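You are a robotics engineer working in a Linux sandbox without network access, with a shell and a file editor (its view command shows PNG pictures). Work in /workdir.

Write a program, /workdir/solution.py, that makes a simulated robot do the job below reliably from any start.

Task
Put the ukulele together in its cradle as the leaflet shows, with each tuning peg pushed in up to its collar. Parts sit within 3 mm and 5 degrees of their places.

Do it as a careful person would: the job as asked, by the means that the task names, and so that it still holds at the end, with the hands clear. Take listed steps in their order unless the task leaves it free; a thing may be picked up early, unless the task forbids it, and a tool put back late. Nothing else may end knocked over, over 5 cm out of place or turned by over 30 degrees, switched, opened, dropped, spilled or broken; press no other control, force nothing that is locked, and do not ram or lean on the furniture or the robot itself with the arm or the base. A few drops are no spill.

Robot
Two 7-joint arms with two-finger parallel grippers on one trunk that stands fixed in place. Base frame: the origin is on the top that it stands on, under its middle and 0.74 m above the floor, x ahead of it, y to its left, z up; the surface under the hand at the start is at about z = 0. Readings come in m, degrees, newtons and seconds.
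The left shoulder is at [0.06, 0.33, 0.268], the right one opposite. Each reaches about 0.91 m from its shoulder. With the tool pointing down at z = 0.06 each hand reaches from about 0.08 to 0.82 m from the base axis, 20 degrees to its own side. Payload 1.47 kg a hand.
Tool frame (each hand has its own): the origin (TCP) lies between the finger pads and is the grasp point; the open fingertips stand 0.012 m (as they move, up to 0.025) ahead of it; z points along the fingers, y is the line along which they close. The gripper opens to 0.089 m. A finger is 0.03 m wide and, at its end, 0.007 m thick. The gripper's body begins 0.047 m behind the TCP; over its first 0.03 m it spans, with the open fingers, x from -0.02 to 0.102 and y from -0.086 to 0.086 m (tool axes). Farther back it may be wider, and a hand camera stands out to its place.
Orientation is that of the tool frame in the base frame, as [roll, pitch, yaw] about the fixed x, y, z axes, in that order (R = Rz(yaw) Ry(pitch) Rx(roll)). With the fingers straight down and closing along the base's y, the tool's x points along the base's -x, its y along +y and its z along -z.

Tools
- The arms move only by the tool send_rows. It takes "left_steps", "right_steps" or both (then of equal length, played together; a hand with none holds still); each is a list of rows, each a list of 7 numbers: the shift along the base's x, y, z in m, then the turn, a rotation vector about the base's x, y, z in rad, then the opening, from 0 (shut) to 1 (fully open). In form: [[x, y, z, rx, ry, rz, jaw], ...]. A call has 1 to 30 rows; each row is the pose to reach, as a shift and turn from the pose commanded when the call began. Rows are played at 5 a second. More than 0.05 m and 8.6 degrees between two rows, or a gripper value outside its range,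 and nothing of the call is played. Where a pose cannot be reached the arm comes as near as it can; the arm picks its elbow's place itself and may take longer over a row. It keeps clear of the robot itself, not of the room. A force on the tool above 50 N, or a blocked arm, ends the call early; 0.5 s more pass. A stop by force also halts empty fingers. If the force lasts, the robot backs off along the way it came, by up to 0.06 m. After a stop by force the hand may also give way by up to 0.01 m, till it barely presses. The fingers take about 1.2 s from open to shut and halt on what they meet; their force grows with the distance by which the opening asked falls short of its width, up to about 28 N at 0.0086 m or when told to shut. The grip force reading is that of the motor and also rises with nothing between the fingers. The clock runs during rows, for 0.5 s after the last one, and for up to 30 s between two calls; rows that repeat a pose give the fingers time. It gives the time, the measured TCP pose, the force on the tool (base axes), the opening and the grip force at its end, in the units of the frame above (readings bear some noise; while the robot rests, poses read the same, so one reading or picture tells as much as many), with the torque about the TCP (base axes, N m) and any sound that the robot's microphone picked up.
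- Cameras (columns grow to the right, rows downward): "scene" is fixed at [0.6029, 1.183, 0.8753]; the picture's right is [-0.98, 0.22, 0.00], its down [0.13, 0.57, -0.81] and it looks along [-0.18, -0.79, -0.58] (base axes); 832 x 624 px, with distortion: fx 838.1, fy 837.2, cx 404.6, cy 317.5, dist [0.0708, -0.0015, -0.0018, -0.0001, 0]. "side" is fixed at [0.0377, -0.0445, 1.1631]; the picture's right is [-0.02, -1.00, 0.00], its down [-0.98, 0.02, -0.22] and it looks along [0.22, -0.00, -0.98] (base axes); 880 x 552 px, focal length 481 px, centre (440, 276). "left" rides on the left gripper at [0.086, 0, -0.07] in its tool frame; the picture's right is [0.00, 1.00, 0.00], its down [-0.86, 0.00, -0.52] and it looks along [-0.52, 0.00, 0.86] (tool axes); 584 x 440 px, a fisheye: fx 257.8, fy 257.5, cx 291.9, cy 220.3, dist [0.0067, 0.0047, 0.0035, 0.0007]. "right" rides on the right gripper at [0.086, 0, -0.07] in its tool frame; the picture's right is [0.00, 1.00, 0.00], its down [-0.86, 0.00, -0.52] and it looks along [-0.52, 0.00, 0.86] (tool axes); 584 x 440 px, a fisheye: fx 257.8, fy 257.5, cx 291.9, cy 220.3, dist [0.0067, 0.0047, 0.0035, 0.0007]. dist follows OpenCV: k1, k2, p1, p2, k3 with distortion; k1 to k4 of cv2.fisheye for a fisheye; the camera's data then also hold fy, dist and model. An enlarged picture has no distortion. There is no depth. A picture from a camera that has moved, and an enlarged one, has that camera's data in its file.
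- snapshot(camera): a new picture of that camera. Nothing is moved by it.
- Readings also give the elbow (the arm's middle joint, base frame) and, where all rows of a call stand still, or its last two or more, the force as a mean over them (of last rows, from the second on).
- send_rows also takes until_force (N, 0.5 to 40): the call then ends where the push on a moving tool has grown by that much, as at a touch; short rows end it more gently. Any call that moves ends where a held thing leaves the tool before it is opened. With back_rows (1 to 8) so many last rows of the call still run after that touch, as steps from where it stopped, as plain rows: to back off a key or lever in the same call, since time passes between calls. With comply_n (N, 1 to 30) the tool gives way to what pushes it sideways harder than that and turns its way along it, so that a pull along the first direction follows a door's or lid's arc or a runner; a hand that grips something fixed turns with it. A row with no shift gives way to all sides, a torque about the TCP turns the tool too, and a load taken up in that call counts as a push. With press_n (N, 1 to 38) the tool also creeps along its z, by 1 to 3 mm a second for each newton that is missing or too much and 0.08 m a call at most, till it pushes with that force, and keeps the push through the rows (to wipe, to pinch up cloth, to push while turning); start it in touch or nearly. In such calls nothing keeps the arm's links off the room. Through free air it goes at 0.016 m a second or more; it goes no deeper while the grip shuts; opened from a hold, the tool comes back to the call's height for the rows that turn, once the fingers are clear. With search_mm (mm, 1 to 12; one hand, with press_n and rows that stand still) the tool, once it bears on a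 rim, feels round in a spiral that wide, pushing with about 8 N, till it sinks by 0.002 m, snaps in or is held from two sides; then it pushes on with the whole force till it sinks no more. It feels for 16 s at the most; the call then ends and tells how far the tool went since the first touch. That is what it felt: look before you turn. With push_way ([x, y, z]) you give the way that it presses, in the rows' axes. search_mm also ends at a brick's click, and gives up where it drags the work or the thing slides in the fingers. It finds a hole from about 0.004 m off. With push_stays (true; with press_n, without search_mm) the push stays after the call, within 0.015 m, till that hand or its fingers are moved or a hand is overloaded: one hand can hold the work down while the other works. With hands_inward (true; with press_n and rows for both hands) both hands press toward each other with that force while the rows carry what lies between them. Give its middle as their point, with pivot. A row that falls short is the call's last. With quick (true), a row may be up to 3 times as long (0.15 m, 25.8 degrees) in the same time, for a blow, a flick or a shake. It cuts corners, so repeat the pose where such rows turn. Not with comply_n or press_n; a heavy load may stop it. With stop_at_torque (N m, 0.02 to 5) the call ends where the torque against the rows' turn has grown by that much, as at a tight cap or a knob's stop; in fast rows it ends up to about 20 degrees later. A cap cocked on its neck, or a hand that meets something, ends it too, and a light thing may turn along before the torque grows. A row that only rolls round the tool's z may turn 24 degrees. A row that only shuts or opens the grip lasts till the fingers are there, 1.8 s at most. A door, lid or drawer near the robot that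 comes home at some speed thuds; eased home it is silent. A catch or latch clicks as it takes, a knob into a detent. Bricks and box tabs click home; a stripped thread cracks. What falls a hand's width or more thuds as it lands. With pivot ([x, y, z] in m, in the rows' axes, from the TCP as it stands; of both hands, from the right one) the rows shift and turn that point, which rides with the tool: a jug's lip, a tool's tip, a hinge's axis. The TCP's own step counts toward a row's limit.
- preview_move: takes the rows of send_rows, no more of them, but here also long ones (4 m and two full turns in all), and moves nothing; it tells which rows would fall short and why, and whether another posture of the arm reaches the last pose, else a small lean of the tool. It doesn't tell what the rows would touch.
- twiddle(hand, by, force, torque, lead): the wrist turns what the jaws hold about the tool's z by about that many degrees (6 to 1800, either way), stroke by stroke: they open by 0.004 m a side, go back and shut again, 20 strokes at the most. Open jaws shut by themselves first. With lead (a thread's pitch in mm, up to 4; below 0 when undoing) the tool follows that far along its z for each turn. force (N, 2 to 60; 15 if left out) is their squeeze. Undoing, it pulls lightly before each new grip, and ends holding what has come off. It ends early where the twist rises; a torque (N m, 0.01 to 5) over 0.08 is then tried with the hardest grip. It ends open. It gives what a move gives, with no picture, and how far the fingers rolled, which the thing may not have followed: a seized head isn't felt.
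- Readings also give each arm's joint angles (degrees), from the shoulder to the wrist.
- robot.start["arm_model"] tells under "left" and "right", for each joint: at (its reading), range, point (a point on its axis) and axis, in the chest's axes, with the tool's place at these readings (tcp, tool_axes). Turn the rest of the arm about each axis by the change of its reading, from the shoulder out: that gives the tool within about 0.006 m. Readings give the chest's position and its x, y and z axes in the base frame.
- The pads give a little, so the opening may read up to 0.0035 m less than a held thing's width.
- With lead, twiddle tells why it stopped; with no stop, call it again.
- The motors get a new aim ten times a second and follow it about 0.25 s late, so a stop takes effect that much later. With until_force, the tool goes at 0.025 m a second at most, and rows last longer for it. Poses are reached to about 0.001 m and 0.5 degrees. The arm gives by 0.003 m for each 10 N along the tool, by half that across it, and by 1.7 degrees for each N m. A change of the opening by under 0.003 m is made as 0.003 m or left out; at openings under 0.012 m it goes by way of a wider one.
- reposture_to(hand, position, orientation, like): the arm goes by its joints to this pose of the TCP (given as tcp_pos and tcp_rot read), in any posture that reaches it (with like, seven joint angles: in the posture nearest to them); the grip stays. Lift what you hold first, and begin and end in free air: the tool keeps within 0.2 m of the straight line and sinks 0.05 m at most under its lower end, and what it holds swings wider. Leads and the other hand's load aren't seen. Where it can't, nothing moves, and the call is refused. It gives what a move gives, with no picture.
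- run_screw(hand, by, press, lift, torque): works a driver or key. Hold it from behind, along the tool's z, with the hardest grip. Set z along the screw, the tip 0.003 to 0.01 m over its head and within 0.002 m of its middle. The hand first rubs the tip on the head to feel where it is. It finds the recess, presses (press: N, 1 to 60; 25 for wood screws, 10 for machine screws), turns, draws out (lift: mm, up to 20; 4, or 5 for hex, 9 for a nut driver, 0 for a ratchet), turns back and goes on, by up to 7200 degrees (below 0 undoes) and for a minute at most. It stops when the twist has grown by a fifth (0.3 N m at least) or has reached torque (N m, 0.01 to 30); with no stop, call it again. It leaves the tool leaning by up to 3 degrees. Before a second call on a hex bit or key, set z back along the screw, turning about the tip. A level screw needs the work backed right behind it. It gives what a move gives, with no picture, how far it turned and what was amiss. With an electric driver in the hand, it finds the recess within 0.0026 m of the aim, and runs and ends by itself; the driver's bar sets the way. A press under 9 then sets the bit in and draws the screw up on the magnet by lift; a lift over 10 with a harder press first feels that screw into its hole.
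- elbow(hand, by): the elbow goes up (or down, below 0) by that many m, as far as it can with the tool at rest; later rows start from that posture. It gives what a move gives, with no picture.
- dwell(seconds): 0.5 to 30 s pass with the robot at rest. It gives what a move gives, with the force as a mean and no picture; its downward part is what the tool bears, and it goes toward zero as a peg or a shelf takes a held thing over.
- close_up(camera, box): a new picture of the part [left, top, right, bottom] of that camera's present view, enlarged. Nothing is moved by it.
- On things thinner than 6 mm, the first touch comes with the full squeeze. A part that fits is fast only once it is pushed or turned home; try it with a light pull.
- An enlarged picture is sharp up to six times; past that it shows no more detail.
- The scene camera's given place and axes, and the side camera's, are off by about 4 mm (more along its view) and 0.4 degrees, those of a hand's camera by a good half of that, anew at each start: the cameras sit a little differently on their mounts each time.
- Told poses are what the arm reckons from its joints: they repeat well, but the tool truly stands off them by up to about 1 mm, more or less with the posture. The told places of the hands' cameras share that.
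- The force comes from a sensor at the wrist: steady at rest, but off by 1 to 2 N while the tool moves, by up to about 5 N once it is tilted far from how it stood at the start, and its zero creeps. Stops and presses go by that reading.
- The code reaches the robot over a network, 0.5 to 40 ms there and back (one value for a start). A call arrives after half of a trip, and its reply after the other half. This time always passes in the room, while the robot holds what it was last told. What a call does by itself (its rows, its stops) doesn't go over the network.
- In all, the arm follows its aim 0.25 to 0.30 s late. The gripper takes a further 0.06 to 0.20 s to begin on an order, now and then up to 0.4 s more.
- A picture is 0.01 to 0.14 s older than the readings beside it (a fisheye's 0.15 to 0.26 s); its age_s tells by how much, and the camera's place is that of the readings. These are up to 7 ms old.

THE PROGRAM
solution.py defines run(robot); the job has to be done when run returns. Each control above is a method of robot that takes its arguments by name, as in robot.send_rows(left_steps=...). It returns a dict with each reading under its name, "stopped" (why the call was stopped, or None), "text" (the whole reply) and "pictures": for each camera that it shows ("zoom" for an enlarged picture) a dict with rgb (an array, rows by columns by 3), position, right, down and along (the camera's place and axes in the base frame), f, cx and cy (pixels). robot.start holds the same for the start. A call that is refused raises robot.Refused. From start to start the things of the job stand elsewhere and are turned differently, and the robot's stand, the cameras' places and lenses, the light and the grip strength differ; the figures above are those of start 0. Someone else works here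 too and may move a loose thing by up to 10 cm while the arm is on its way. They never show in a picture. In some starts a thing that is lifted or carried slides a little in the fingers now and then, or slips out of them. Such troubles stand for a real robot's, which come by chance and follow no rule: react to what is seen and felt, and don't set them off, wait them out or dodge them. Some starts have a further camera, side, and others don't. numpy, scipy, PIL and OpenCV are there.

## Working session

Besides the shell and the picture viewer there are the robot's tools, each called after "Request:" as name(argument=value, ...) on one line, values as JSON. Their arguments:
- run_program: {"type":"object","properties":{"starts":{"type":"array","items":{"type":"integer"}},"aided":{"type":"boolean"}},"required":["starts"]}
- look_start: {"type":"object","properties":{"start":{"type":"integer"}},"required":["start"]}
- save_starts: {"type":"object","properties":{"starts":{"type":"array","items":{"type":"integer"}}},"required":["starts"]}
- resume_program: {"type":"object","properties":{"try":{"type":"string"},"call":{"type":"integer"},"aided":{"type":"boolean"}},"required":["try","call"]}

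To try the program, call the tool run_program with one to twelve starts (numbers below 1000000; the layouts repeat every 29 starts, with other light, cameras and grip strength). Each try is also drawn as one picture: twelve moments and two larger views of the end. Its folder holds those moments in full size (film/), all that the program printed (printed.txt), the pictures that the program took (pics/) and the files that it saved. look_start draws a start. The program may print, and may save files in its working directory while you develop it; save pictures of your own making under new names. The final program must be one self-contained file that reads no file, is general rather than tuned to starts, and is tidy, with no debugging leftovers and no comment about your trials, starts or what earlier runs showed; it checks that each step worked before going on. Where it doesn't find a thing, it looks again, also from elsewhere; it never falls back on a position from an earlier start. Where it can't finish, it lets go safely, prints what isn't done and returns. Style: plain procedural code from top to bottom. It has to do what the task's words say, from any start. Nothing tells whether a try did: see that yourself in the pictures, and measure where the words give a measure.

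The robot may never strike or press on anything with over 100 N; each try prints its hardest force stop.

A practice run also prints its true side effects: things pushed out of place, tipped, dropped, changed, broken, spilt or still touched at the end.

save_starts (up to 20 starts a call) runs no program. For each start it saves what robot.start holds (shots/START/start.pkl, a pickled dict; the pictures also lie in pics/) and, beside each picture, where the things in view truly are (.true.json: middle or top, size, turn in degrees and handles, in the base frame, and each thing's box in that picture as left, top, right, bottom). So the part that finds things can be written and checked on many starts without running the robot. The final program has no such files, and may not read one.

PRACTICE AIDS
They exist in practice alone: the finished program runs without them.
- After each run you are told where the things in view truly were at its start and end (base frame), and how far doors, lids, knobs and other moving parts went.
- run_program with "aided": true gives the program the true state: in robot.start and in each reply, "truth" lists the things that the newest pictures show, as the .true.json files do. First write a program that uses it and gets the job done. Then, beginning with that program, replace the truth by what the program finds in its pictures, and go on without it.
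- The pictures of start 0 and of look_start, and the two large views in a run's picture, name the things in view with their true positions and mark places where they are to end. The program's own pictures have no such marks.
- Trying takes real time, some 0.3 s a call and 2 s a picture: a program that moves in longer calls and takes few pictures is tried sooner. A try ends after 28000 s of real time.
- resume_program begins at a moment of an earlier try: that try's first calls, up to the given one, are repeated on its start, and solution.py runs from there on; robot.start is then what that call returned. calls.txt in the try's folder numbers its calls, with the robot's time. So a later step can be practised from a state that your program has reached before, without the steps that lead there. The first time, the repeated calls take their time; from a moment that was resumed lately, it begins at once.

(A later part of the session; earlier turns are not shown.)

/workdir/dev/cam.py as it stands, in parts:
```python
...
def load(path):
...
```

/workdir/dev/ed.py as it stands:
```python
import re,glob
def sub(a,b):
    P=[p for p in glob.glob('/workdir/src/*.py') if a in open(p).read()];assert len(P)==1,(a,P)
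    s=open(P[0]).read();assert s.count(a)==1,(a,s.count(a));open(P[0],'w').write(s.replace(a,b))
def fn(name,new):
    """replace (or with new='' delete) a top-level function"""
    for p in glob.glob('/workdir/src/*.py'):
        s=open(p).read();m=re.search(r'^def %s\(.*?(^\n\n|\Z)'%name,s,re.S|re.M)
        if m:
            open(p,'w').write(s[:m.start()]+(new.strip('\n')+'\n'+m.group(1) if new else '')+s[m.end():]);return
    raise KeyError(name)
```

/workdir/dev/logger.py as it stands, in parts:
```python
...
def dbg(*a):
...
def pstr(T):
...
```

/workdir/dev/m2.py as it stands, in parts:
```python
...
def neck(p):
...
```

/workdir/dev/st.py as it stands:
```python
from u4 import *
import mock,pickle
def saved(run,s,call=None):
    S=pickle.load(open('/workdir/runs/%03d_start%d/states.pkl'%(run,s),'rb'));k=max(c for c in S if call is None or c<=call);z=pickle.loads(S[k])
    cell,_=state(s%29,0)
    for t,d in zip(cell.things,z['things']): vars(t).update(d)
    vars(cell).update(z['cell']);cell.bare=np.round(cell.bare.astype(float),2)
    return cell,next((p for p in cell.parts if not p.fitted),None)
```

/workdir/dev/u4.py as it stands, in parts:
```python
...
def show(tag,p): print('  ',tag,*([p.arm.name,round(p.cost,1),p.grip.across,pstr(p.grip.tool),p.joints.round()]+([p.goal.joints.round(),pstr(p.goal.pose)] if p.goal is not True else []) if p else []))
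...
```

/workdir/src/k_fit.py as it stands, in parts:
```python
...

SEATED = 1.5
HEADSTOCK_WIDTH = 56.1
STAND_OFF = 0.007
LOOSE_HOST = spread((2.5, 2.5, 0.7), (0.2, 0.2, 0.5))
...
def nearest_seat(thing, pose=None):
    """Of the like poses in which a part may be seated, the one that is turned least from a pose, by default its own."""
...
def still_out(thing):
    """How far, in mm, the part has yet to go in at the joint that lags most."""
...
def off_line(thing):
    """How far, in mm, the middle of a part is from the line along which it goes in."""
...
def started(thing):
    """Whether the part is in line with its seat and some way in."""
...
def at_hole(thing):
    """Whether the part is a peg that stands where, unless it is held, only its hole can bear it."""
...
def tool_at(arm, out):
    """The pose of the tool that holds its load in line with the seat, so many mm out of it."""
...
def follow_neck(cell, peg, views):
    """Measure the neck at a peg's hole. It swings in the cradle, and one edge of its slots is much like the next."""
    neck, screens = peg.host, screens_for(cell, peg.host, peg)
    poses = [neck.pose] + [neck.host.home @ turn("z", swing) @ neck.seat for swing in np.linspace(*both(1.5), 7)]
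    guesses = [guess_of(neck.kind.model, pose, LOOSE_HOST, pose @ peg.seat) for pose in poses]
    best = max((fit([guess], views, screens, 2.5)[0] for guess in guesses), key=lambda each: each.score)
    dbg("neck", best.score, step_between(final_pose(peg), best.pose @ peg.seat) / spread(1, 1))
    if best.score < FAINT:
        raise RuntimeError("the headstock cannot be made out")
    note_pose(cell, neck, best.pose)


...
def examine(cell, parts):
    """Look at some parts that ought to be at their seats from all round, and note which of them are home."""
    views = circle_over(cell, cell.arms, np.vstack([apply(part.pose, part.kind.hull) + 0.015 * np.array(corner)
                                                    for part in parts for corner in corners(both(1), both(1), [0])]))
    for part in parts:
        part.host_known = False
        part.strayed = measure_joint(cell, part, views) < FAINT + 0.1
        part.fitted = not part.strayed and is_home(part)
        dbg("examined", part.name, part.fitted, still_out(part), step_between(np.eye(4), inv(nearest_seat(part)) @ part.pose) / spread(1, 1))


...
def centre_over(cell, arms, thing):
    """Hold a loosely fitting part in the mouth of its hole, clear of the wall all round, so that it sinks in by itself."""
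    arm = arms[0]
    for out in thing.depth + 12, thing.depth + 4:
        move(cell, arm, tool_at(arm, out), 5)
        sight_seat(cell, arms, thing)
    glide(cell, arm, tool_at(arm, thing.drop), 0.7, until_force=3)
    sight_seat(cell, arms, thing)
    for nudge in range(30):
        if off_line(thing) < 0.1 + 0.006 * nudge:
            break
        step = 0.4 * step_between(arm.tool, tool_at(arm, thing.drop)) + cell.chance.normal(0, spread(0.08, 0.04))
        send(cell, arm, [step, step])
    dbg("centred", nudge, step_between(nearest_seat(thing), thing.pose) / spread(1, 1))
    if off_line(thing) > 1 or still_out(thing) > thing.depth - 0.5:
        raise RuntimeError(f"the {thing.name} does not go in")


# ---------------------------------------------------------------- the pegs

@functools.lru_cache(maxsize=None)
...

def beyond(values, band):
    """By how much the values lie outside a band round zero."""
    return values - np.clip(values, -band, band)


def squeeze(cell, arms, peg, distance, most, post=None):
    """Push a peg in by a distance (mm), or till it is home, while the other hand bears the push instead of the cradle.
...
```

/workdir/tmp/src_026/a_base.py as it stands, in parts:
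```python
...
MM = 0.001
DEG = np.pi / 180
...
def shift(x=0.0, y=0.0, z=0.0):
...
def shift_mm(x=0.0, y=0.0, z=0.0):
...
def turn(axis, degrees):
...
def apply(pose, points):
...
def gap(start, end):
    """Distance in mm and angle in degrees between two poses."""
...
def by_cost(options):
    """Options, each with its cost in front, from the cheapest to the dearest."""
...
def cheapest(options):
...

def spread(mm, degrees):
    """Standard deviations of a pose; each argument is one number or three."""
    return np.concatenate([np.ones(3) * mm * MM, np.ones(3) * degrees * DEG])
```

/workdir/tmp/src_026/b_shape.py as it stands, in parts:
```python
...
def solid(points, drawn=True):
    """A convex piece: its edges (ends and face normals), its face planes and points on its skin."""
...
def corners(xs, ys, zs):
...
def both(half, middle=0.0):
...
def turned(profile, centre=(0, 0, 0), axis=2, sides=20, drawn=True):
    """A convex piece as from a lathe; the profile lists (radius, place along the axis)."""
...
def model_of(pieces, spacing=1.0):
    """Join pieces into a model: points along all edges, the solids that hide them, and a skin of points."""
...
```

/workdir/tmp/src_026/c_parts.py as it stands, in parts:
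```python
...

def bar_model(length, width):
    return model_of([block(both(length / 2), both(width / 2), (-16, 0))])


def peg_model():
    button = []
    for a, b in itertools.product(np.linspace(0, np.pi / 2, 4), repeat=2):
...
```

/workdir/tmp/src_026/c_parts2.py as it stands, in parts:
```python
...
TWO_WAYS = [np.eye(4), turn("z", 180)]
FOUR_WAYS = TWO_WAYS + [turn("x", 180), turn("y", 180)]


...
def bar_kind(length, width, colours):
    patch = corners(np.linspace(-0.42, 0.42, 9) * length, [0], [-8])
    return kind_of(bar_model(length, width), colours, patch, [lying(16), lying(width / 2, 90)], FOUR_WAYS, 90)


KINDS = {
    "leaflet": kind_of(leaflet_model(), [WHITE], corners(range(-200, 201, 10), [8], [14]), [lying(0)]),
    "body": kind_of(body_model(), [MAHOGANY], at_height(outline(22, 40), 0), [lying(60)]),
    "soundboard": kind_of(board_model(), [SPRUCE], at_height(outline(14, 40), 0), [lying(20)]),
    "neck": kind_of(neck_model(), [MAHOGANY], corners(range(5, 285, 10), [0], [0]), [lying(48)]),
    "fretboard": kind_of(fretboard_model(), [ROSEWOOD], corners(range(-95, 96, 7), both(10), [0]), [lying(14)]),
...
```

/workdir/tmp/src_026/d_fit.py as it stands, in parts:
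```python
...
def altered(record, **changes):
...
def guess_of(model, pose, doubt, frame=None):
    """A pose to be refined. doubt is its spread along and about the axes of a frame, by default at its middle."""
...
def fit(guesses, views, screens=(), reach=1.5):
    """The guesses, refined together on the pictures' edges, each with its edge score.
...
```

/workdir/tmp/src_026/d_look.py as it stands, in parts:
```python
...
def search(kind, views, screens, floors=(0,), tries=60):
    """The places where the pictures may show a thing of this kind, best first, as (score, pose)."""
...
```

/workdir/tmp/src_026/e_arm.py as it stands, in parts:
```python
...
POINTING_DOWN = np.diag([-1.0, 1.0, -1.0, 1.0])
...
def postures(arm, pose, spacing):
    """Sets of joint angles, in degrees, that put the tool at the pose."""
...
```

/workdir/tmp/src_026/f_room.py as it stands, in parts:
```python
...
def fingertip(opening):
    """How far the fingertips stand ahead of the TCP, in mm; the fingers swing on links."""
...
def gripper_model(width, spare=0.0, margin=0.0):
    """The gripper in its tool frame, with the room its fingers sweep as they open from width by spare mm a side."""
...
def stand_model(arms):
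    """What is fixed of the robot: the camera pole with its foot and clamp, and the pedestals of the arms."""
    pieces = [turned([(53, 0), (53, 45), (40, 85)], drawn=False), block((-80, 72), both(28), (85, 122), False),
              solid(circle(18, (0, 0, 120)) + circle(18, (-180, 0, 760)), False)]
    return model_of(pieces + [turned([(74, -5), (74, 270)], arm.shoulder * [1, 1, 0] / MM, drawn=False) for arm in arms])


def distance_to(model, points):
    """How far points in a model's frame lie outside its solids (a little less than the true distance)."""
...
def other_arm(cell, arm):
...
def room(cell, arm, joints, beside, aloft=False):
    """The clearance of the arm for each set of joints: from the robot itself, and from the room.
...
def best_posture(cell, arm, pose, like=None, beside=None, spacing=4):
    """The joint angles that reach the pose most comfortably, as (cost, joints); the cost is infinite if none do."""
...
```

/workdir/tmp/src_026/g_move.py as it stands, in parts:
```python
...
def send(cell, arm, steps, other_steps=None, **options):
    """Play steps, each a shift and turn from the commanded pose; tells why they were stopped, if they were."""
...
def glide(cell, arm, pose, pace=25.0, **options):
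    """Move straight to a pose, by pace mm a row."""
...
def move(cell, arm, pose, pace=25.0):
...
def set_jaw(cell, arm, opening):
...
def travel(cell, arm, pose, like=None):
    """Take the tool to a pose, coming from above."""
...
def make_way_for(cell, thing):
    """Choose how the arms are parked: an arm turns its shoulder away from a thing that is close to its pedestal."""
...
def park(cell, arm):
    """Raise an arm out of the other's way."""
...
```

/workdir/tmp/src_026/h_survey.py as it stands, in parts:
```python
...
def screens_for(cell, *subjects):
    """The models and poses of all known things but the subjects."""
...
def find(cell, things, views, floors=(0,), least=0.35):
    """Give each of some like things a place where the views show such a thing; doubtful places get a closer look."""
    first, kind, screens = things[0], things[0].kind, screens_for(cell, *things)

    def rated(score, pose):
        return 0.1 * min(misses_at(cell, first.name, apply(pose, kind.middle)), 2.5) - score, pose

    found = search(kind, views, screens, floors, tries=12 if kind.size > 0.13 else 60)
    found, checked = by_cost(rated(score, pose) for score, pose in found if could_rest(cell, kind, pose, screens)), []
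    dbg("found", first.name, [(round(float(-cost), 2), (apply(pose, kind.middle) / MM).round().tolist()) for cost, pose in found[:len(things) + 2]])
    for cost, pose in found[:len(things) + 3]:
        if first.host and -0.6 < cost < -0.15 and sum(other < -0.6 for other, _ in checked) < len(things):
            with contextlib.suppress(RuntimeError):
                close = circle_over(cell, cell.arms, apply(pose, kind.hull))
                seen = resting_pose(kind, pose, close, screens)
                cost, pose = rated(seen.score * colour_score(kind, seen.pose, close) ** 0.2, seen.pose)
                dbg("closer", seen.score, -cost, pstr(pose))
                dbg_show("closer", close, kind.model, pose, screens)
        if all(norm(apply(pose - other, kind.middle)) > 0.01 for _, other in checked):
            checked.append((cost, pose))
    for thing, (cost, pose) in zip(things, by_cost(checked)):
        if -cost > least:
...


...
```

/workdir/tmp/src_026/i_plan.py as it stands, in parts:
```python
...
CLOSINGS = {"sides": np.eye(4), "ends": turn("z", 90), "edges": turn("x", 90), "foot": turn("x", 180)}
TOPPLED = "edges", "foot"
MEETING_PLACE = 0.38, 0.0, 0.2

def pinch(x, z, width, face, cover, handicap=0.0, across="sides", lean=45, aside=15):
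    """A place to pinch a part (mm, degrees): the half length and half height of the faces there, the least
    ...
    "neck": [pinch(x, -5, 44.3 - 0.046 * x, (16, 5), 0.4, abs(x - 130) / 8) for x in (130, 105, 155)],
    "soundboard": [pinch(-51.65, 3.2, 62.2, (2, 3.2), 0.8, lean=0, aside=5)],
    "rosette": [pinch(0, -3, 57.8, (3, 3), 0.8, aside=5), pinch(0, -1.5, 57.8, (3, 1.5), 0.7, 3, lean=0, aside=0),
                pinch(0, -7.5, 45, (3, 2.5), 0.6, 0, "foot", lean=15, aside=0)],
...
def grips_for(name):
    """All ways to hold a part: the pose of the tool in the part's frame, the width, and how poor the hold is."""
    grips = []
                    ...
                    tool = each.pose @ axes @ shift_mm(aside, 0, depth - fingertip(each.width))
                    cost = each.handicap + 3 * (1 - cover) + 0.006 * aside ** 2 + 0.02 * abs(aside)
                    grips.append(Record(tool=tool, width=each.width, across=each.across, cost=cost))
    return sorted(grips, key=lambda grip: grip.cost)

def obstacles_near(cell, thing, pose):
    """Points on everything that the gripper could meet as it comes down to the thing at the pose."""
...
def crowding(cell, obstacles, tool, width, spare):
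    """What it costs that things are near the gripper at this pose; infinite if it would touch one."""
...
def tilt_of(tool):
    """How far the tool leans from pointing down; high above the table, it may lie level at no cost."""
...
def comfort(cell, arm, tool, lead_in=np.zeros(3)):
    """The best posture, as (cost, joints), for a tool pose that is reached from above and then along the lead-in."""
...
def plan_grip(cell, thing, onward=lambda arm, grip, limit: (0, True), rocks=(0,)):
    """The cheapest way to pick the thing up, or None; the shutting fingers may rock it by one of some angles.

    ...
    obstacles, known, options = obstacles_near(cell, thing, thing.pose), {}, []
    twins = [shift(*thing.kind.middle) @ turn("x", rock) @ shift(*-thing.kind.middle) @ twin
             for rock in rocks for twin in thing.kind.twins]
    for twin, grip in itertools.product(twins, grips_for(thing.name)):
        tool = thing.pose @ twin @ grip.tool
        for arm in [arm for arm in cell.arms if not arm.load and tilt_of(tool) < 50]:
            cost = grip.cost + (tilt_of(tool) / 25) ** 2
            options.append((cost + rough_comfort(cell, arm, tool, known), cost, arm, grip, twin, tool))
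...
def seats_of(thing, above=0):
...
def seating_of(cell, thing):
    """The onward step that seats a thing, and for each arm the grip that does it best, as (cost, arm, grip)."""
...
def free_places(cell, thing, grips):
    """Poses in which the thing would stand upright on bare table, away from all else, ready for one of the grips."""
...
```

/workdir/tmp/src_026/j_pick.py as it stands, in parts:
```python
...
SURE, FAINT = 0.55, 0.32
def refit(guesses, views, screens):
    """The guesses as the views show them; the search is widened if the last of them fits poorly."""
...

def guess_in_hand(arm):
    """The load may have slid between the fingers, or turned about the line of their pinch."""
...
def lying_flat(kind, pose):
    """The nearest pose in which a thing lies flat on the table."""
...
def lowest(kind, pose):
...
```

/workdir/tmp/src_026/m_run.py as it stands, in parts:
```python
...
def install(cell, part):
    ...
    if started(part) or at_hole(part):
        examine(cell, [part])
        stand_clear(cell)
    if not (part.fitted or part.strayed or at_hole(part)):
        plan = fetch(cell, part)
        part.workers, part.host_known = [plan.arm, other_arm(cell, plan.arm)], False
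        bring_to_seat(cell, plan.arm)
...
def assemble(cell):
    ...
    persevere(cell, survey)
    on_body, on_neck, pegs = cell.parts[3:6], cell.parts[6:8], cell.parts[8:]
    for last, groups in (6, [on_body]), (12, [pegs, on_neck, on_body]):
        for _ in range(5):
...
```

```bash
cd /workdir/dev; cat > e1.py <<'EOF'
from ed import *
fn('bar_model','''
def bar_model(length, width):
    """A bar with a lead-in round its foot."""
    foot = corners(both(length / 2 - 1.1), both(width / 2 - 1.1), [-16])
    return model_of([solid(corners(both(length / 2), both(width / 2), (-14.1, 0)) + foot)])
''')
sub('''FOUR_WAYS = TWO_WAYS + [turn("x", 180), turn("y", 180)]\n''','')
sub('FOUR_WAYS, 90)','TWO_WAYS, 90)')
fn('resting_pose','''
def rolled(kind, pose, angle):
    return pose @ shift(*kind.middle) @ turn("x", angle) @ shift(*-kind.middle)


def resting_pose(kind, pose, views, screens):
    """A loose thing's pose as a scored guess; unless the pictures speak against it, it stands upright on the table."""
    levers = np.array([np.delete(np.ptp(kind.hull, axis=0), axis).max() / 2 for axis in range(3)])
    doubt, options = spread(3, np.maximum(2.5, 3 * MM / levers / DEG)), []
    for roll in range(0, 360, kind.topple or 360):
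        start = rolled(kind, pose, roll)
        seen, = refit([guess_of(kind.model, start, doubt, start @ shift(*kind.middle))], views, screens)
        sunk = max(0, -lowest(kind, seen.pose))
        options.append((50 * sunk, altered(seen, pose=shift(z=sunk) @ seen.pose)))
        if min(lowest(kind, pose), lowest(kind, seen.pose)) < 0.005 and kind is not KINDS["peg"]:
            flat = guess_of(kind.model, lying_flat(kind, start), spread((3, 3, 0.3), (0.05, 0.05, 4)))
            options.append((-0.08, *refit([flat], views, screens)))
        _, best = cheapest((handicap - each.score - 0.05 * each.pose[2, 2], each) for handicap, each in options)
        if best.score > SURE and best.pose[2, 2] > 0.9:
            break
    dbg("resting", np.array([each.score for _, each in options]))
    return best
''')
sub('''    twins = [shift(*thing.kind.middle) @ turn("x", rock) @ shift(*-thing.kind.middle) @ twin
             for rock in rocks for twin in thing.kind.twins]
    for twin, grip in itertools.product(twins, grips_for(thing.name)):
        tool = thing.pose @ twin @ grip.tool
        for arm in [arm for arm in cell.arms if not arm.load and tilt_of(tool) < 50]:
''','''    twins = [rolled(thing.kind, np.eye(4), rock) @ twin for rock in rocks for twin in thing.kind.twins]
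    for twin, grip in itertools.product(twins, [grip for grip in grips_for(thing.name) if grip.width <= 16 or 0 in rocks]):
        tool = thing.pose @ twin @ grip.tool
        for arm in [arm for arm in cell.arms if not arm.load and tilt_of(tool) < 50]:
''')
sub("the shutting fingers may rock it by one of some angles.","if it is narrow, the fingers may rock it by one of some angles.")
EOF
python3 e1.py; head -c 1500 sw.py; echo; head -c 600 ry.py; echo; python3 show.py 26 179:1163; grep -E "examined string|RESULT string" ../runs/02[456]_*/dbg.txt | sed 's/.*runs.//;s/.dbg.txt//' | grep exam
```

```text
# sw.py RUN...: send_rows calls in which the elbow swung sideways
import sys,glob,pickle,numpy as np
out=[]
for n in sys.argv[1:]:
  for d in glob.glob('/workdir/runs/%03d_*'%int(n)):
    L=pickle.load(open(d+'/log.pkl','rb'));prev=L[0][2]
    for i,(name,kw,r) in enumerate(L):
        if 'left_tcp_pos' not in r: continue
        if name=='send_rows':
          for h in ('left','right'):
            if h+'_steps' not in kw: continue
            S=np.array([.06,.33 if h=='left' else -.33])
            def lat(r):
                u=np.array(r[h+'_tcp_pos'][:2])-S;u/=np.linalg.norm(u);e=np.array(r[h+'_elbow'][:2])-S;return u[0]*e[1]-u[1]*e[0]
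            out.append((abs(lat(r)-lat(prev)),d[-12:],i,h[0],round(lat(prev),3),round(lat(r),3),np.round(prev[h+'_joint angles']).astype(int).tolist(),np.round(r[h+'_joint angles']).astype(int).tolist()))
        prev=r
for o in sorted(out,reverse=True)[:14]: print(*o[1:])
print(len(out))

import pickle,glob,re,numpy as np
from scipy.spatial.transform import Rotation as Ro
from tab import truth
for f in sorted(glob.glob('/workdir/runs/02[1-4]_start*/dbg.txt')+glob.glob('/workdir/runs/02[6-9]_start*/dbg.txt')):
    d=f[:-8];s=int(d.split('start')[1]);L=pickle.load(open(d+'/log.pkl','rb'));D=open(f).read().split('\n')
    R=Ro.from_euler('z',[t for t in truth(s%29) if 'ring' in t['name']][0]['yaw'],degrees=True);cur=None;out=[]
    for l in D:
        m=re.match(r'\[(\d+)\] (\w+) ?(\S*) ?(\S*)',l)
        if not m: continue
        i=int(m[1])
        if m[2]=='plan': cur,h=m[3],m
024_start154:[1204] examined string guide True -0.01 [1.16 0.22 -0.18 -2.08 -0.58 -0.06]
024_start159:[1543] examined string guide True -0.51 [0.94 0.45 -0.66 -0.27 0.51 0.63]
024_start165:[1594] examined string guide False -0.89 [2.23 -0.03 -1.12 0.05 -0.75 0.2]
024_start170:[1310] examined string guide False -0.45 [6.0 -0.02 -0.79 -0.53 1.05 -0.11]
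024_start170:[1430] examined string guide True 0.57 [0.38 0.42 0.27 -2.93 1.05 0.33]
024_start171:[1689] examined string guide False -0.52 [-2.99 0.31 -0.53 -0.58 0.09 0.01]
024_start171:[1753] examined string guide False -0.39 [-3.2 0.48 -0.47 -1.77 0.32 0.25]
024_start171:[1829] examined string guide True -0.01 [0.12 0.38 -0.01 -2.47 0.01 -0.08]
024_start172:[1235] examined string guide True -0.35 [-1.25 0.35 -0.55 0.66 -0.7 -0.18]
026_start178:[1241] examined string guide False -0.8 [-4.76 -0.13 -0.9 1.98 -0.36 0.83]
026_start178:[1377] examined string guide True -0.07 [-0.26 -0.37 -0.24 2.61 0.6 -0.07]
026_start179:[1163] examined string guide True -0.65 [0.93 0.19 -0.86 -1.35 0.71 -0.12]
026_start190:[1293] examined string guide True -0.48 [-1.15 -0.06 -0.7 -0.59 0.78 0.8]
026_start194:[1448] examined string guide False -0.55 [2.2 -0.29 -0.77 0.99 -0.71 0.7]
026_start194:[1478] examined string guide False 0.48 [2.25 -0.24 0.39 -0.36 -0.35 0.53]
```

View /workdir/tmp/a.png

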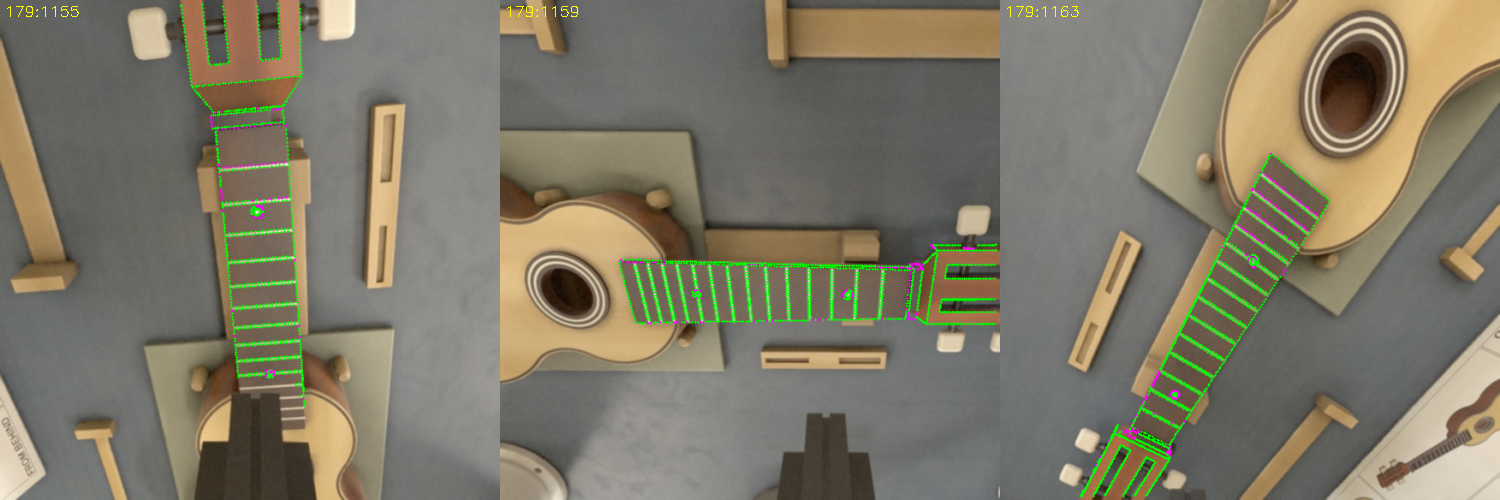

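```bash
cd /workdir/dev; grep -E "centred|RESULT rosette|examined rosette" ../runs/026_*/dbg.txt | sed 's/.*start//;s/.dbg.txt//'; python3 - <<'EOF'
import pickle,re,numpy as np
for s in 178,190:
    L=pickle.load(open(f'/workdir/runs/026_start{s}/log.pkl','rb'));D=open(f'/workdir/runs/026_start{s}/dbg.txt').read()
    m=re.search(r'\[(\d+)\] centred (\d+)',D);c,n=int(m[1]),int(m[2])
    h='left' if 'left_steps' in L[c+1][1] else 'right'
    print(s,[ (round(L[i][2][h+'_tcp_pos'][2]*1e3,1),np.round(L[i][2][h+'_wrist_force']).astype(int).tolist()) for i in range(c-n-6,c+3) if L[i][0]=='send_rows'])
EOF
```

```text
175:[408] centred 20 [0.1 0.14 5.6 0.08 -0.01 -0.01]
175:[412] RESULT rosette -0.36 [-0.46 0.51 -0.4 0.05 -0.12 -0.13]
175:[603] examined rosette True -0.52 [-0.19 0.51 -0.65 0.27 -0.17 0.15]
178:[414] centred 29 [0.49 -0.33 7.02 -0.3 0.02 0.02]
178:[463] centred 9 [0.04 -0.05 5.61 0.2 -0.4 -0.19]
178:[467] RESULT rosette -0.39 [0.05 0.28 -0.44 0.11 -0.08 -0.25]
178:[585] examined rosette True 0.06 [0.17 0.23 -0.29 0.79 0.46 -0.85]
178:[1255] examined rosette False 8.05 [-17.72 6.6 7.85 -0.54 0.19 -2.37]
178:[1299] centred 12 [0.13 -0.01 6.03 0.05 -0.01 0.22]
178:[1303] RESULT rosette -0.29 [0.2 -0.09 -0.35 -0.06 -0.16 0.07]
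178:[1391] examined rosette True -0.36 [0.25 -0.07 -0.46 0.24 -0.14 -0.06]
179:[425] centred 29 [0.26 -0.07 5.71 0.0 0.07 -0.08]
179:[429] RESULT rosette -0.36 [0.19 0.27 -0.4 0.03 -0.12 0.07]
179:[530] examined rosette True -0.26 [0.32 0.35 -0.55 -0.72 -0.31 0.45]
179:[1175] examined rosette True -0.26 [0.14 0.38 -0.55 -0.54 -0.5 0.69]
190:[504] centred 7 [-0.0 0.03 6.23 0.0 -0.27 0.06]
190:[508] RESULT rosette -0.4 [0.12 0.25 -0.43 -0.09 -0.04 -0.28]
190:[611] examined rosette True -0.68 [-0.11 0.12 -0.77 0.13 -0.19 0.1]
190:[1307] examined rosette True -0.54 [0.06 0.22 -0.56 0.0 -0.09 0.14]
194:[401] centred 14 [0.15 -0.11 6.65 0.21 0.09 -0.05]
194:[405] RESULT rosette -0.39 [-0.3 -0.57 -0.41 -0.02 0.04 0.14]
194:[533] examined rosette True -0.28 [-0.28 -0.48 -0.39 0.13 -0.27 0.06]
194:[1463] examined rosette True -0.03 [-0.25 -0.38 -0.32 -0.9 0.14 -0.19]
196:[486] centred 0 [-0.08 0.04 6.31 0.09 -0.19 -0.04]
196:[490] RESULT rosette -0.34 [-0.0 -0.27 -0.41 0.1 -0.12 0.12]
196:[593] examined rosette True -0.17 [-0.08 -0.14 -0.46 -0.3 -0.75 -0.09]
201:[412] centred 29 [-0.26 -0.81 6.75 -0.06 -0.05 -0.07]
201:[416] RESULT rosette -0.42 [-0.36 -0.27 -0.44 0.07 0.02 -0.31]
178 [(90.5, [0, 1, 1]), (85.5, [0, 1, 1]), (85.5, [0, 1, 1]), (85.5, [0, 1, 3]), (85.5, [0, 1, 3]), (85.4, [-1, 2, 5]), (85.5, [0, 0, 4]), (85.4, [0, 0, 7]), (85.4, [1, 1, 8]), (85.4, [1, 1, 8]), (85.4, [1, 1, 8]), (85.4, [0, 1, 11]), (85.5, [2, 2, 10]), (85.4, [2, 2, 12]), (85.4, [2, 3, 12]), (85.4, [1, 3, 12]), (85.4, [3, 4, 14]), (85.4, [2, 4, 14]), (85.4, [1, 2, 16]), (85.4, [1, 2, 16]), (85.4, [0, 2, 18]), (85.4, [0, 2, 18]), (85.4, [2, 3, 20]), (85.4, [2, 3, 20]), (85.4, [2, 3, 20]), (85.3, [0, 4, 22]), (85.4, [3, 4, 21]), (85.3, [2, 5, 24]), (85.3, [1, 5, 24]), (85.3, [1, 5, 24]), (85.3, [0, 3, 26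]), (85.3, [0, 2, 26]), (85.6, [0, 1, 0]), (112.2, [0, 1, 0])]
190 [(94.6, [0, 0, 0]), (88.2, [0, 0, 1]), (88.2, [0, 0, 0]), (88.3, [0, 0, 1]), (87.4, [0, 0, 0]), (88.2, [0, 0, 0]), (88.2, [-1, 0, 0]), (87.0, [0, 0, 0]), (88.1, [0, 0, 0]), (88.0, [-1, 0, 0]), (127.8, [-1, 0, 0])]
```

```bash
cd /workdir/dev; cat > e1.py <<'EOF'
from ed import *
sub('''    glide(cell, arm, tool_at(arm, thing.drop), 0.7, until_force=3)
''','''    unloaded = arm.force[2]
    glide(cell, arm, tool_at(arm, thing.drop), 0.7, until_force=3)
''')
sub('''        send(cell, arm, [step, step])
''','''        step[2] += 0.3 * MM * beyond(arm.force[2] - unloaded, 1.5)
        send(cell, arm, [step, step])
''')
fn('beyond','')
sub('''def spread(mm''','''def beyond(values, band):
    """By how much the values lie outside a band round zero."""
    return values - np.clip(values, -band, band)


def spread(mm''')
sub('''def guess_in_hand(''','''def best_fit(guesses, views, screens):
    return max((fit([guess], views, screens, 2.5)[0] for guess in guesses), key=lambda each: each.score)


def guess_in_hand(''')
sub('''    guesses = [guess_of(neck.kind.model, pose, LOOSE_HOST, pose @ peg.seat) for pose in poses]
    best = max((fit([guess], views, screens, 2.5)[0] for guess in guesses), key=lambda each: each.score)
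''','''    best = best_fit([guess_of(neck.kind.model, pose, LOOSE_HOST, pose @ peg.seat) for pose in poses], views, screens)
''')
sub('''        part.host_known = False
        part.strayed''','''        if part.name in SLIDING:
            slid = [guess_of(part.kind.model, part.pose @ shift_mm(x), spread(1.5, 1)) for x in range(-15, 16, 3)]
            part.pose = best_fit(slid, views, screens_for(cell, part)).pose
        part.host_known = False
        part.strayed''')
sub('''SEATED = 1.5
''','''SEATED = 1.5
SLIDING = "string guide", "peg"
''')
fn('is_home','''
def in_slot(thing):
    """Whether the part is the string guide and stands in its slot, along which it is free to slide."""
    upright = gap(nearest_seat(thing), thing.pose)[1] < 10
    return thing.name == "string guide" and upright and off_line(thing) < 16 and abs(still_out(thing)) < SEATED


def is_home(thing):
    return started(thing) and still_out(thing) < SEATED and not (in_slot(thing) and off_line(thing) > SEATED)
''')
sub('''# ---------------------------------------------------------------- the pegs
''','''def square_up(cell, guide):
    """Slide the string guide to the middle of its slot, by closing the fingers almost to its length."""
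    opening = np.ptp(guide.kind.hull[:, 0]) / MM + 1
    tools = [seat @ CLOSINGS["ends"] @ shift_mm(z=fingertip(opening) - 7) @ POINTING_DOWN for _, seat in seats_of(guide)]
    make_way_for(cell, guide)
    _, joints, arm, tool = cheapest((*comfort(cell, arm, tool), arm, tool) for arm in cell.arms for tool in tools)
    park(cell, other_arm(cell, arm))
    set_jaw(cell, arm, opening + 2 * off_line(guide) + 14)
    travel(cell, arm, shift(z=0.02) @ tool, joints)
    glide(cell, arm, tool, 2, until_force=4)
    if gap(arm.tool, tool)[0] < 2:
        set_jaw(cell, arm, opening)
        set_jaw(cell, arm, opening + 14)
        guide.pose = nearest_seat(guide)
    move(cell, arm, shift(z=0.03) @ tool)


# ---------------------------------------------------------------- the pegs
''')
sub('''    if not (part.fitted or part.strayed or at_hole(part)):
''','''    if not (part.fitted or part.strayed or at_hole(part) or in_slot(part)):
''')
sub('''        examine(cell, [part])
    dbg("RESULT"''','''        examine(cell, [part])
    if in_slot(part) and not (part.fitted or part.strayed):
        square_up(cell, part)
        examine(cell, [part])
    dbg("RESULT"''')
sub('''    on_body, on_neck, pegs = cell.parts[3:6], cell.parts[6:8], cell.parts[8:]
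    for last, groups in (6, [on_body]), (12, [pegs, on_neck, on_body]):''','''    on_body, guide, fretboard, pegs = cell.parts[3:6], cell.parts[6:7], cell.parts[7:8], cell.parts[8:]
    for last, groups in (6, [on_body]), (12, [pegs, guide, fretboard, on_body]):''')
sub("turned([(74, -5), (74, 270)]","turned([(80, -5), (80, 270)]")
EOF
python3 e1.py; cat > u16.py <<'EOF'
from st import *
for s in 180,190:
    S=pickle.load(open('/workdir/runs/026_start%d/states.pkl'%s,'rb'))
    for k in sorted(S):
        z=pickle.loads(S[k])
        if sum(bool(t.get('fitted')) for t in z['things'])==2: break
    cell,t=saved(26,s,k);make_way_for(cell,t);print(s,k,t.name,pstr(t.pose),cell.near,cell.far)
    obs=obstacles_near(cell,t,t.pose)
    for g in grips_for(t.name)[:6]:
        T=t.pose@g.tool
        print(pstr(T),round(crowding(cell,obs,T,g.width+4,2.5),1),[(round(best_posture(cell,a,T)[0],1),round(comfort(cell,a,T)[0],1),len(postures(a,T,4))) for a in cell.arms])
    Sg=seating_of(cell,t);P=free_places(cell,t,Sg.best);print([(round(c,1),pstr(p)) for c,p in by_cost(P)[:3]])
EOF
python3 u16.py
```

```text
180 402 soundboard [299.94, 442.92, 21.17][-7.82, 2.19, 15.38] [-0.12 -0.62] [0.72 0.61]
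[250.19, 432.1, 43.27][-172.18, -2.19, -164.62] 0.0 [(np.float64(5.6), np.float64(inf), 31), (inf, np.float64(inf), 0)]
[250.19, 432.1, 43.27][172.18, 2.19, 15.38] 0.0 [(np.float64(5.5), np.float64(inf), 27), (inf, np.float64(inf), 0)]
[255.01, 433.43, 43.08][-172.18, -2.19, -164.62] 0.0 [(np.float64(5.5), np.float64(inf), 34), (inf, np.float64(inf), 0)]
[245.37, 430.78, 43.47][-172.18, -2.19, -164.62] 0.0 [(np.float64(5.8), np.float64(inf), 28), (inf, np.float64(inf), 0)]
[245.37, 430.78, 43.47][172.18, 2.19, 15.38] 0.0 [(np.float64(5.7), np.float64(inf), 24), (inf, np.float64(inf), 0)]
[255.01, 433.43, 43.08][172.18, 2.19, 15.38] 0.0 [(np.float64(5.5), np.float64(inf), 30), (inf, np.float64(inf), 0)]
[(np.float64(2.2), '[560.0, 480.25, 10.0][0.0, 0.0, -90.0]'), (np.float64(2.2), '[560.22, 480.12, 10.0][0.0, 0.0, -150.0]'), (np.float64(2.2), '[560.13, 480.22, 10.0][0.0, 0.0, -120.0]')]
190 359 soundboard [270.7, 488.42, 20.53][-7.78, 1.65, 48.64] [-0.06 -0.57] [0.77 0.65]
[234.9, 451.92, 42.16][-172.22, -1.65, -131.36] 0.0 [(np.float64(6.1), np.float64(inf), 37), (inf, np.float64(inf), 0)]
[234.9, 451.92, 42.16][172.22, 1.65, 48.64] 0.0 [(np.float64(6.1), np.float64(inf), 37), (inf, np.float64(inf), 0)]
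[238.2, 455.68, 42.01][-172.22, -1.65, -131.36] 0.0 [(np.float64(5.8), np.float64(inf), 35), (inf, np.float64(inf), 0)]
[231.6, 448.17, 42.3][-172.22, -1.65, -131.36] 0.0 [(np.float64(6.4), np.float64(inf), 37), (inf, np.float64(inf), 0)]
[231.6, 448.17, 42.3][172.22, 1.65, 48.64] 0.0 [(np.float64(6.2), np.float64(inf), 37), (inf, np.float64(inf), 0)]
[238.2, 455.68, 42.01][172.22, 1.65, 48.64] 0.0 [(np.float64(6.1), np.float64(inf), 35), (inf, np.float64(inf), 0)]
[(np.float64(0.4), '[579.87, -320.22, 10.0][0.0, 0.0, 60.0]'), (np.float64(0.4), '[580.12, -320.22, 10.0][0.0, 0.0, 120.0]'), (np.float64(0.4), '[580.22, -320.12, 10.0][0.0, 0.0, 150.0]')]
```

```bash
cd /workdir/dev; cat > u16.py <<'EOF'
from st import *
for s,k in (180,402),(190,359):
    cell,t=saved(26,s,k);make_way_for(cell,t);a=cell.arms[0]
    T=t.pose@grips_for(t.name)[0].tool
    for h in 0,.03,.05,.08,.1,.13:
        P=shift(z=h)@T;J=postures(a,P,2)
        if len(J): R=room(cell,a,J,cell.arms[1].parked);b=R.min(0).argmax();print(s,h,len(J),J[b].round(),R[:,b].round(3))
        else: print(s,h,0)
print(a.limits)
EOF
python3 u16.py; grep -n "soundboard" ../runs/026_start190/dbg.txt | cut -c1-200 | head -30
```

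```text
180 0 65 [ 71. -34. -91. 151. 137. -40.  32.] [0.036 0.087]
180 0.03 35 [-118.   22.   93.  147.  157.  -40.   10.] [0.036 0.117]
180 0.05 35 [  68.  111. -111.  164.   75.  125.  100.] [0.031 0.042]
180 0.08 55 [  62.  112. -119.  161.   68.  129.   96.] [0.036 0.043]
180 0.1 54 [  58.  111. -124.  158.   63.  130.   94.] [0.036 0.054]
180 0.13 57 [  50.  112. -132.  154.   58.  136.   88.] [0.036 0.051]
190 0 70 [-150.  -22.   90.  156. -129.  -39.  -56.] [0.026 0.086]
190 0.03 46 [  48.   15. -105.  153. -144.  -40.  -38.] [0.026 0.105]
190 0.05 16 [ -97.   -8.   45.  150. -159.  -40.  -20.] [0.026 0.105]
190 0.08 22 [  62.  107. -120.  165.   69.  122.  126.] [0.026 0.067]
190 0.1 30 [  55.  111. -125.  162.   65.  128.  122.] [0.026 0.056]
190 0.13 40 [  45.  112. -133.  157.   59.  134.  116.] [0.026 0.051]
[[-163.  163.]
 [ -50.  114.]
 [-163.  163.]
 [   1.  171.]
 [-160.  160.]
 [ -40.  174.]
 [-167.  167.]]
6:[67] found soundboard [(0.75, [272.0, 488.0, 20.0]), (0.34, [238.0, 501.0, 21.0]), (0.31, [290.0, 456.0, 20.0])]
95:[359] plan soundboard left sides 8.27 0.0 62.2 71.2 [-51.65 0.0 20.33][180.0 0.0 180.0] [5.0 -22.0 -33.0 171.0 -39.0 44.0 -124.0]
97:[371] locate soundboard 0.84 [270.27 491.05 22.24][-10.08 1.88 48.35] moved [3.17 2.32]
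98:[371] plan soundboard left sides 7.88 0.0 62.2 71.2 [-51.65 0.0 20.33][180.0 0.0 180.0] [10.0 -27.0 -42.0 171.0 -43.0 46.0 -124.0]
100:[375] TROUBLE the fingers met something beside the soundboard @ install/install/fetch/pick_up/grasp/close_on
101:[379] plan soundboard left sides 8.28 0.0 62.2 71.2 [-51.65 0.0 20.33][180.0 0.0 -0.0] [10.0 -27.0 -42.0 171.0 -43.0 46.0 56.0]
103:[387] locate soundboard 0.86 [269.63 492.36 21.77][-9.81 1.56 47.49] moved [1.53 0.96]
104:[387] plan soundboard left sides 8.04 0.0 62.2 71.2 [-51.65 0.0 20.33][180.0 0.0 -0.0] [18.0 -30.0 -51.0 171.0 -50.0 50.0 60.0]
106:[391] TROUBLE the fingers met something beside the soundboard @ install/install/fetch/pick_up/grasp/close_on
107:[395] plan soundboard left sides 10.9 0.35 62.2 71.2 [-51.65 0.0 21.13][180.0 0.0 180.0] [-86.0 -16.0 23.0 171.0 52.0 51.0 120.0]
109:[403] locate soundboard 0.89 [269.5 493.54 21.83][-9.75 1.8 47.12] moved [1.19 0.45]
110:[403] plan soundboard left sides 10.17 0.6 62.2 71.2 [-46.65 0.0 21.13][180.0 0.0 180.0] [-66.0 -14.0 3.0 170.0 47.0 47.0 124.0]
112:[410] TROUBLE the fingers missed the soundboard @ install/install/fetch/pick_up/grasp/close_on
113:[414] plan soundboard left sides 10.57 0.6 62.2 71.2 [-46.65 -0.0 21.13][180.0 0.0 -0.0] [-66.0 -14.0 3.0 170.0 47.0 47.0 -56.0]
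115:[422] locate soundboard 0.84 [278.39 486.92 21.91][-4.48 4.84 47.89] moved [11.09 6.1]
116:[422] plan soundboard left True 8.18 0.0 62.2 71.2 [-51.65 0.0 20.33][180.0 0.0 180.0] [16.0 -50.0 -71.0 171.0 -56.0 53.0 -132.0]
118:[431] locate soundboard 0.83 [278.39 487.31 21.71][-4.36 4.77 47.83] moved [0.44 0.15]
119:[431] plan soundboard left True 7.78 0.0 62.2 71.2 [-51.65 0.0 20.33][180.0 0.0 180.0] [16.0 -50.0 -71.0 171.0 -56.0 53.0 -132.0]
133:[463] RESULT soundboard -0.02 [-0.13 0.17 -0.13 -0.03 0.06 0.02]
```

```bash
cd /workdir/dev; cat > e1.py <<'EOF'
from ed import *
sub('''0.8, lean=0, aside=5)],
''','''0.8, lean=0, aside=5),
                   pinch(91.5, -3, 56.5, (12, 3), 0.8, 2, "ends", lean=0, aside=0)],
''')
sub('''                    cost = each.handicap + 3 * (1 - cover) + 0.006 * aside ** 2 + 0.02 * abs(aside)
''','''                    cost = each.handicap + 3 * (1 - cover) + 0.006 * aside ** 2 + 0.02 * abs(aside)
                    cost += 3 * max(0, FIRM_BITE - depth + along.min()) ** 3
''')
sub('''MEETING_PLACE =''','''FIRM_BITE = 3.5
MEETING_PLACE =''')
EOF
python3 e1.py; cat >> st.py <<'EOF'
def before(run,s,step):
    S=pickle.load(open('/workdir/runs/%03d_start%d/states.pkl'%(run,s),'rb'))
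    return saved(run,s,next(k for k in sorted(S) if sum(bool(t.get('fitted')) for t in pickle.loads(S[k])['things'])==step))
EOF
cat > u16.py <<'EOF'
from st import *
for step in 0,1,5:
    cell,_=before(26,201,step);t=cell.parts[5];print(pstr(t.pose),lowest(t.kind,t.pose))
    for pose in t.pose,shift_mm(375.8,10.75,2)@turn('z',88)@turn('x',90):
        t.pose=pose;p=plan_grip(cell,t);show(step,p)
        if p: print('       ',pstr(p.tool),p.grip.cost,p.jaw)
obs=obstacles_near(cell,t,t.pose)
for g in grips_for('saddle'):
    T=t.pose@g.tool
    if tilt_of(T)<20 and g.across=='ends' and g.cost<3.3:
        m=gripper_model(43,0);d=distance_to(m,apply(inv(T),obs));print(pstr(T),round(g.cost,1),(apply(T,m.hull)[:,2].min()*1e3).round(1),(d.min()*1e3).round(1),(obs[d.argmin()]*1e3).round())
EOF
python3 u16.py | head -60
```

```text
[376.05, 10.64, 2.5][88.04, -0.39, 87.85] -0.00011897892444531549
   0
   0
[376.05, 10.64, 2.5][88.04, -0.39, 87.85] -0.00011897892444531549
   1
   1
[376.05, 10.64, 2.5][88.04, -0.39, 87.85] -0.00011897892444531549
   5 right 6.8 ends [0.0, 22.45, 2.0][90.0, 90.0, 0.0] [  47.   19.    1.  131.   -3.   28. -128.]
        [377.27, 10.44, 25.0][179.61, 1.96, 177.84] 3.3588235294117648 48.0
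   5 right 7.2 ends [0.0, 22.45, 2.0][90.0, -90.0, 0.0] [ 49.  20.  -2. 130.   1.  31.  48.]
        [377.8, 10.68, 24.45][180.0, 0.0, -2.0] 3.3588235294117648 43
[372.96, 10.85, 21.26][180.0, 15.0, -2.0] 1.5 -5.3 -0.6 [353. -15.   3.]
[367.8, 11.03, 23.95][180.0, 0.0, -2.0] 1.5 0.4 -4.6 [356.  67.  61.]
[367.8, 11.03, 23.95][-180.0, 0.0, 178.0] 1.5 0.4 -4.6 [356.  67.  61.]
[372.96, 10.85, 21.26][-180.0, -15.0, 178.0] 1.5 -5.3 -0.6 [353. -15.   3.]
[373.22, 10.84, 22.23][180.0, 15.0, -2.0] 1.6 -4.4 -0.0 [353. -17.   7.]
[373.22, 10.84, 22.23][-180.0, -15.0, 178.0] 1.6 -4.4 -0.0 [353. -17.   7.]
[368.14, 11.02, 22.56][180.0, 15.0, -2.0] 1.8 -4.1 -3.3 [353. -15.   7.]
[377.79, 10.68, 19.97][180.0, 15.0, -2.0] 1.8 -6.6 3.0 [353. -17.  -1.]
[362.81, 11.2, 23.95][180.0, 0.0, -2.0] 1.8 0.4 -4.6 [356.  67.  61.]
[372.8, 10.85, 23.95][180.0, 0.0, -2.0] 1.8 0.4 -0.7 [356.  67.  61.]
[372.8, 10.85, 23.95][-180.0, 0.0, 178.0] 1.8 0.4 -0.7 [356.  67.  61.]
[362.81, 11.2, 23.95][-180.0, 0.0, 178.0] 1.8 0.4 -4.6 [356.  67.  61.]
[377.79, 10.68, 19.97][-180.0, -15.0, 178.0] 1.8 -6.6 3.0 [353. -17.  -1.]
[368.14, 11.02, 22.56][-180.0, -15.0, 178.0] 1.8 -4.1 -3.3 [353. -15.   7.]
[368.4, 11.01, 23.52][180.0, 15.0, -2.0] 1.9 -3.1 -3.2 [353.  37.   7.]
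[378.05, 10.67, 20.94][180.0, 15.0, -2.0] 1.9 -5.7 3.2 [353. -17.   0.]
[378.05, 10.67, 20.94][-180.0, -15.0, 178.0] 1.9 -5.7 3.2 [353. -17.   0.]
[368.4, 11.01, 23.52][-180.0, -15.0, 178.0] 1.9 -3.1 -3.2 [353.  37.   7.]
[373.48, 10.83, 23.2][180.0, 15.0, -2.0] 1.9 -3.4 -0.0 [353. -17.   7.]
[373.48, 10.83, 23.2][-180.0, -15.0, 178.0] 1.9 -3.4 -0.0 [353. -17.   7.]
[367.8, 11.03, 24.45][180.0, 0.0, -2.0] 2.0 0.9 -4.2 [356.  67.  61.]
[367.8, 11.03, 24.45][-180.0, 0.0, 178.0] 2.0 0.9 -4.2 [356.  67.  61.]
[368.65, 11.0, 24.49][180.0, 15.0, -2.0] 2.2 -2.1 -2.7 [353. -15.   7.]
[378.31, 10.66, 21.9][180.0, 15.0, -2.0] 2.2 -4.7 3.8 [353. -19.   0.]
[378.31, 10.66, 21.9][-180.0, -15.0, 178.0] 2.2 -4.7 3.8 [353. -19.   0.]
[368.65, 11.0, 24.49][-180.0, -15.0, 178.0] 2.2 -2.1 -2.7 [353. -15.   7.]
[362.81, 11.2, 24.45][180.0, 0.0, -2.0] 2.2 0.9 -4.2 [356.  67.  61.]
[372.8, 10.85, 24.45][180.0, 0.0, -2.0] 2.2 0.9 -0.7 [356.  67.  61.]
[372.8, 10.85, 24.45][-180.0, 0.0, 178.0] 2.2 0.9 -0.7 [356.  67.  61.]
[362.81, 11.2, 24.45][-180.0, 0.0, 178.0] 2.2 0.9 -4.2 [356.  67.  61.]
[373.74, 10.82, 24.16][180.0, 15.0, -2.0] 2.4 -2.4 -0.0 [353. -17.   7.]
[373.74, 10.82, 24.16][-180.0, -15.0, 178.0] 2.4 -2.4 -0.0 [353. -17.   7.]
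[367.8, 11.03, 24.95][180.0, 0.0, -2.0] 2.5 1.4 -3.9 [356.  67.  61.]
[367.8, 11.03, 24.95][-180.0, 0.0, 178.0] 2.5 1.4 -3.9 [356.  67.  61.]
[368.91, 10.99, 25.46][180.0, 15.0, -2.0] 2.6 -1.2 -1.7 [353. -15.   7.]
[378.57, 10.65, 22.87][180.0, 15.0, -2.0] 2.6 -3.7 3.9 [353. -17.   3.]
[378.57, 10.65, 22.87][-180.0, -15.0, 178.0] 2.6 -3.7 3.9 [353. -17.   3.]
[368.91, 10.99, 25.46][-180.0, -15.0, 178.0] 2.6 -1.2 -1.7 [353. -15.   7.]
[362.81, 11.2, 24.95][180.0, 0.0, -2.0] 2.8 1.4 -4.0 [353.  37.   7.]
[372.8, 10.85, 24.95][180.0, 0.0, -2.0] 2.8 1.4 -0.7 [356.  67.  61.]
[372.8, 10.85, 24.95][-180.0, 0.0, 178.0] 2.8 1.4 -0.7 [356.  67.  61.]
[362.81, 11.2, 24.95][-180.0, 0.0, 178.0] 2.8 1.4 -4.0 [353.  37.   7.]
[363.31, 11.19, 23.85][180.0, 15.0, -2.0] 2.9 -2.8 -4.0 [353.  37.   7.]
[382.62, 10.51, 18.68][180.0, 15.0, -2.0] 2.9 -7.9 4.5 [393.  48.   7.]
[382.62, 10.51, 18.68][-180.0, -15.0, 178.0] 2.9 -7.9 4.5 [393.  48.   7.]
[363.31, 11.19, 23.85][-180.0, -15.0, 178.0] 2.9 -2.8 -4.0 [353.  37.   7.]
[382.88, 10.5, 19.64][180.0, 15.0, -2.0] 2.9 -7.0 4.8 [393.  48.   7.]
[382.88, 10.5, 19.64][-180.0, -15.0, 178.0] 2.9 -7.0 4.8 [393.  48.   7.]
[374.0, 10.81, 25.13][180.0, 15.0, -2.0] 3.0 -1.5 -0.0 [353. -17.   7.]
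```

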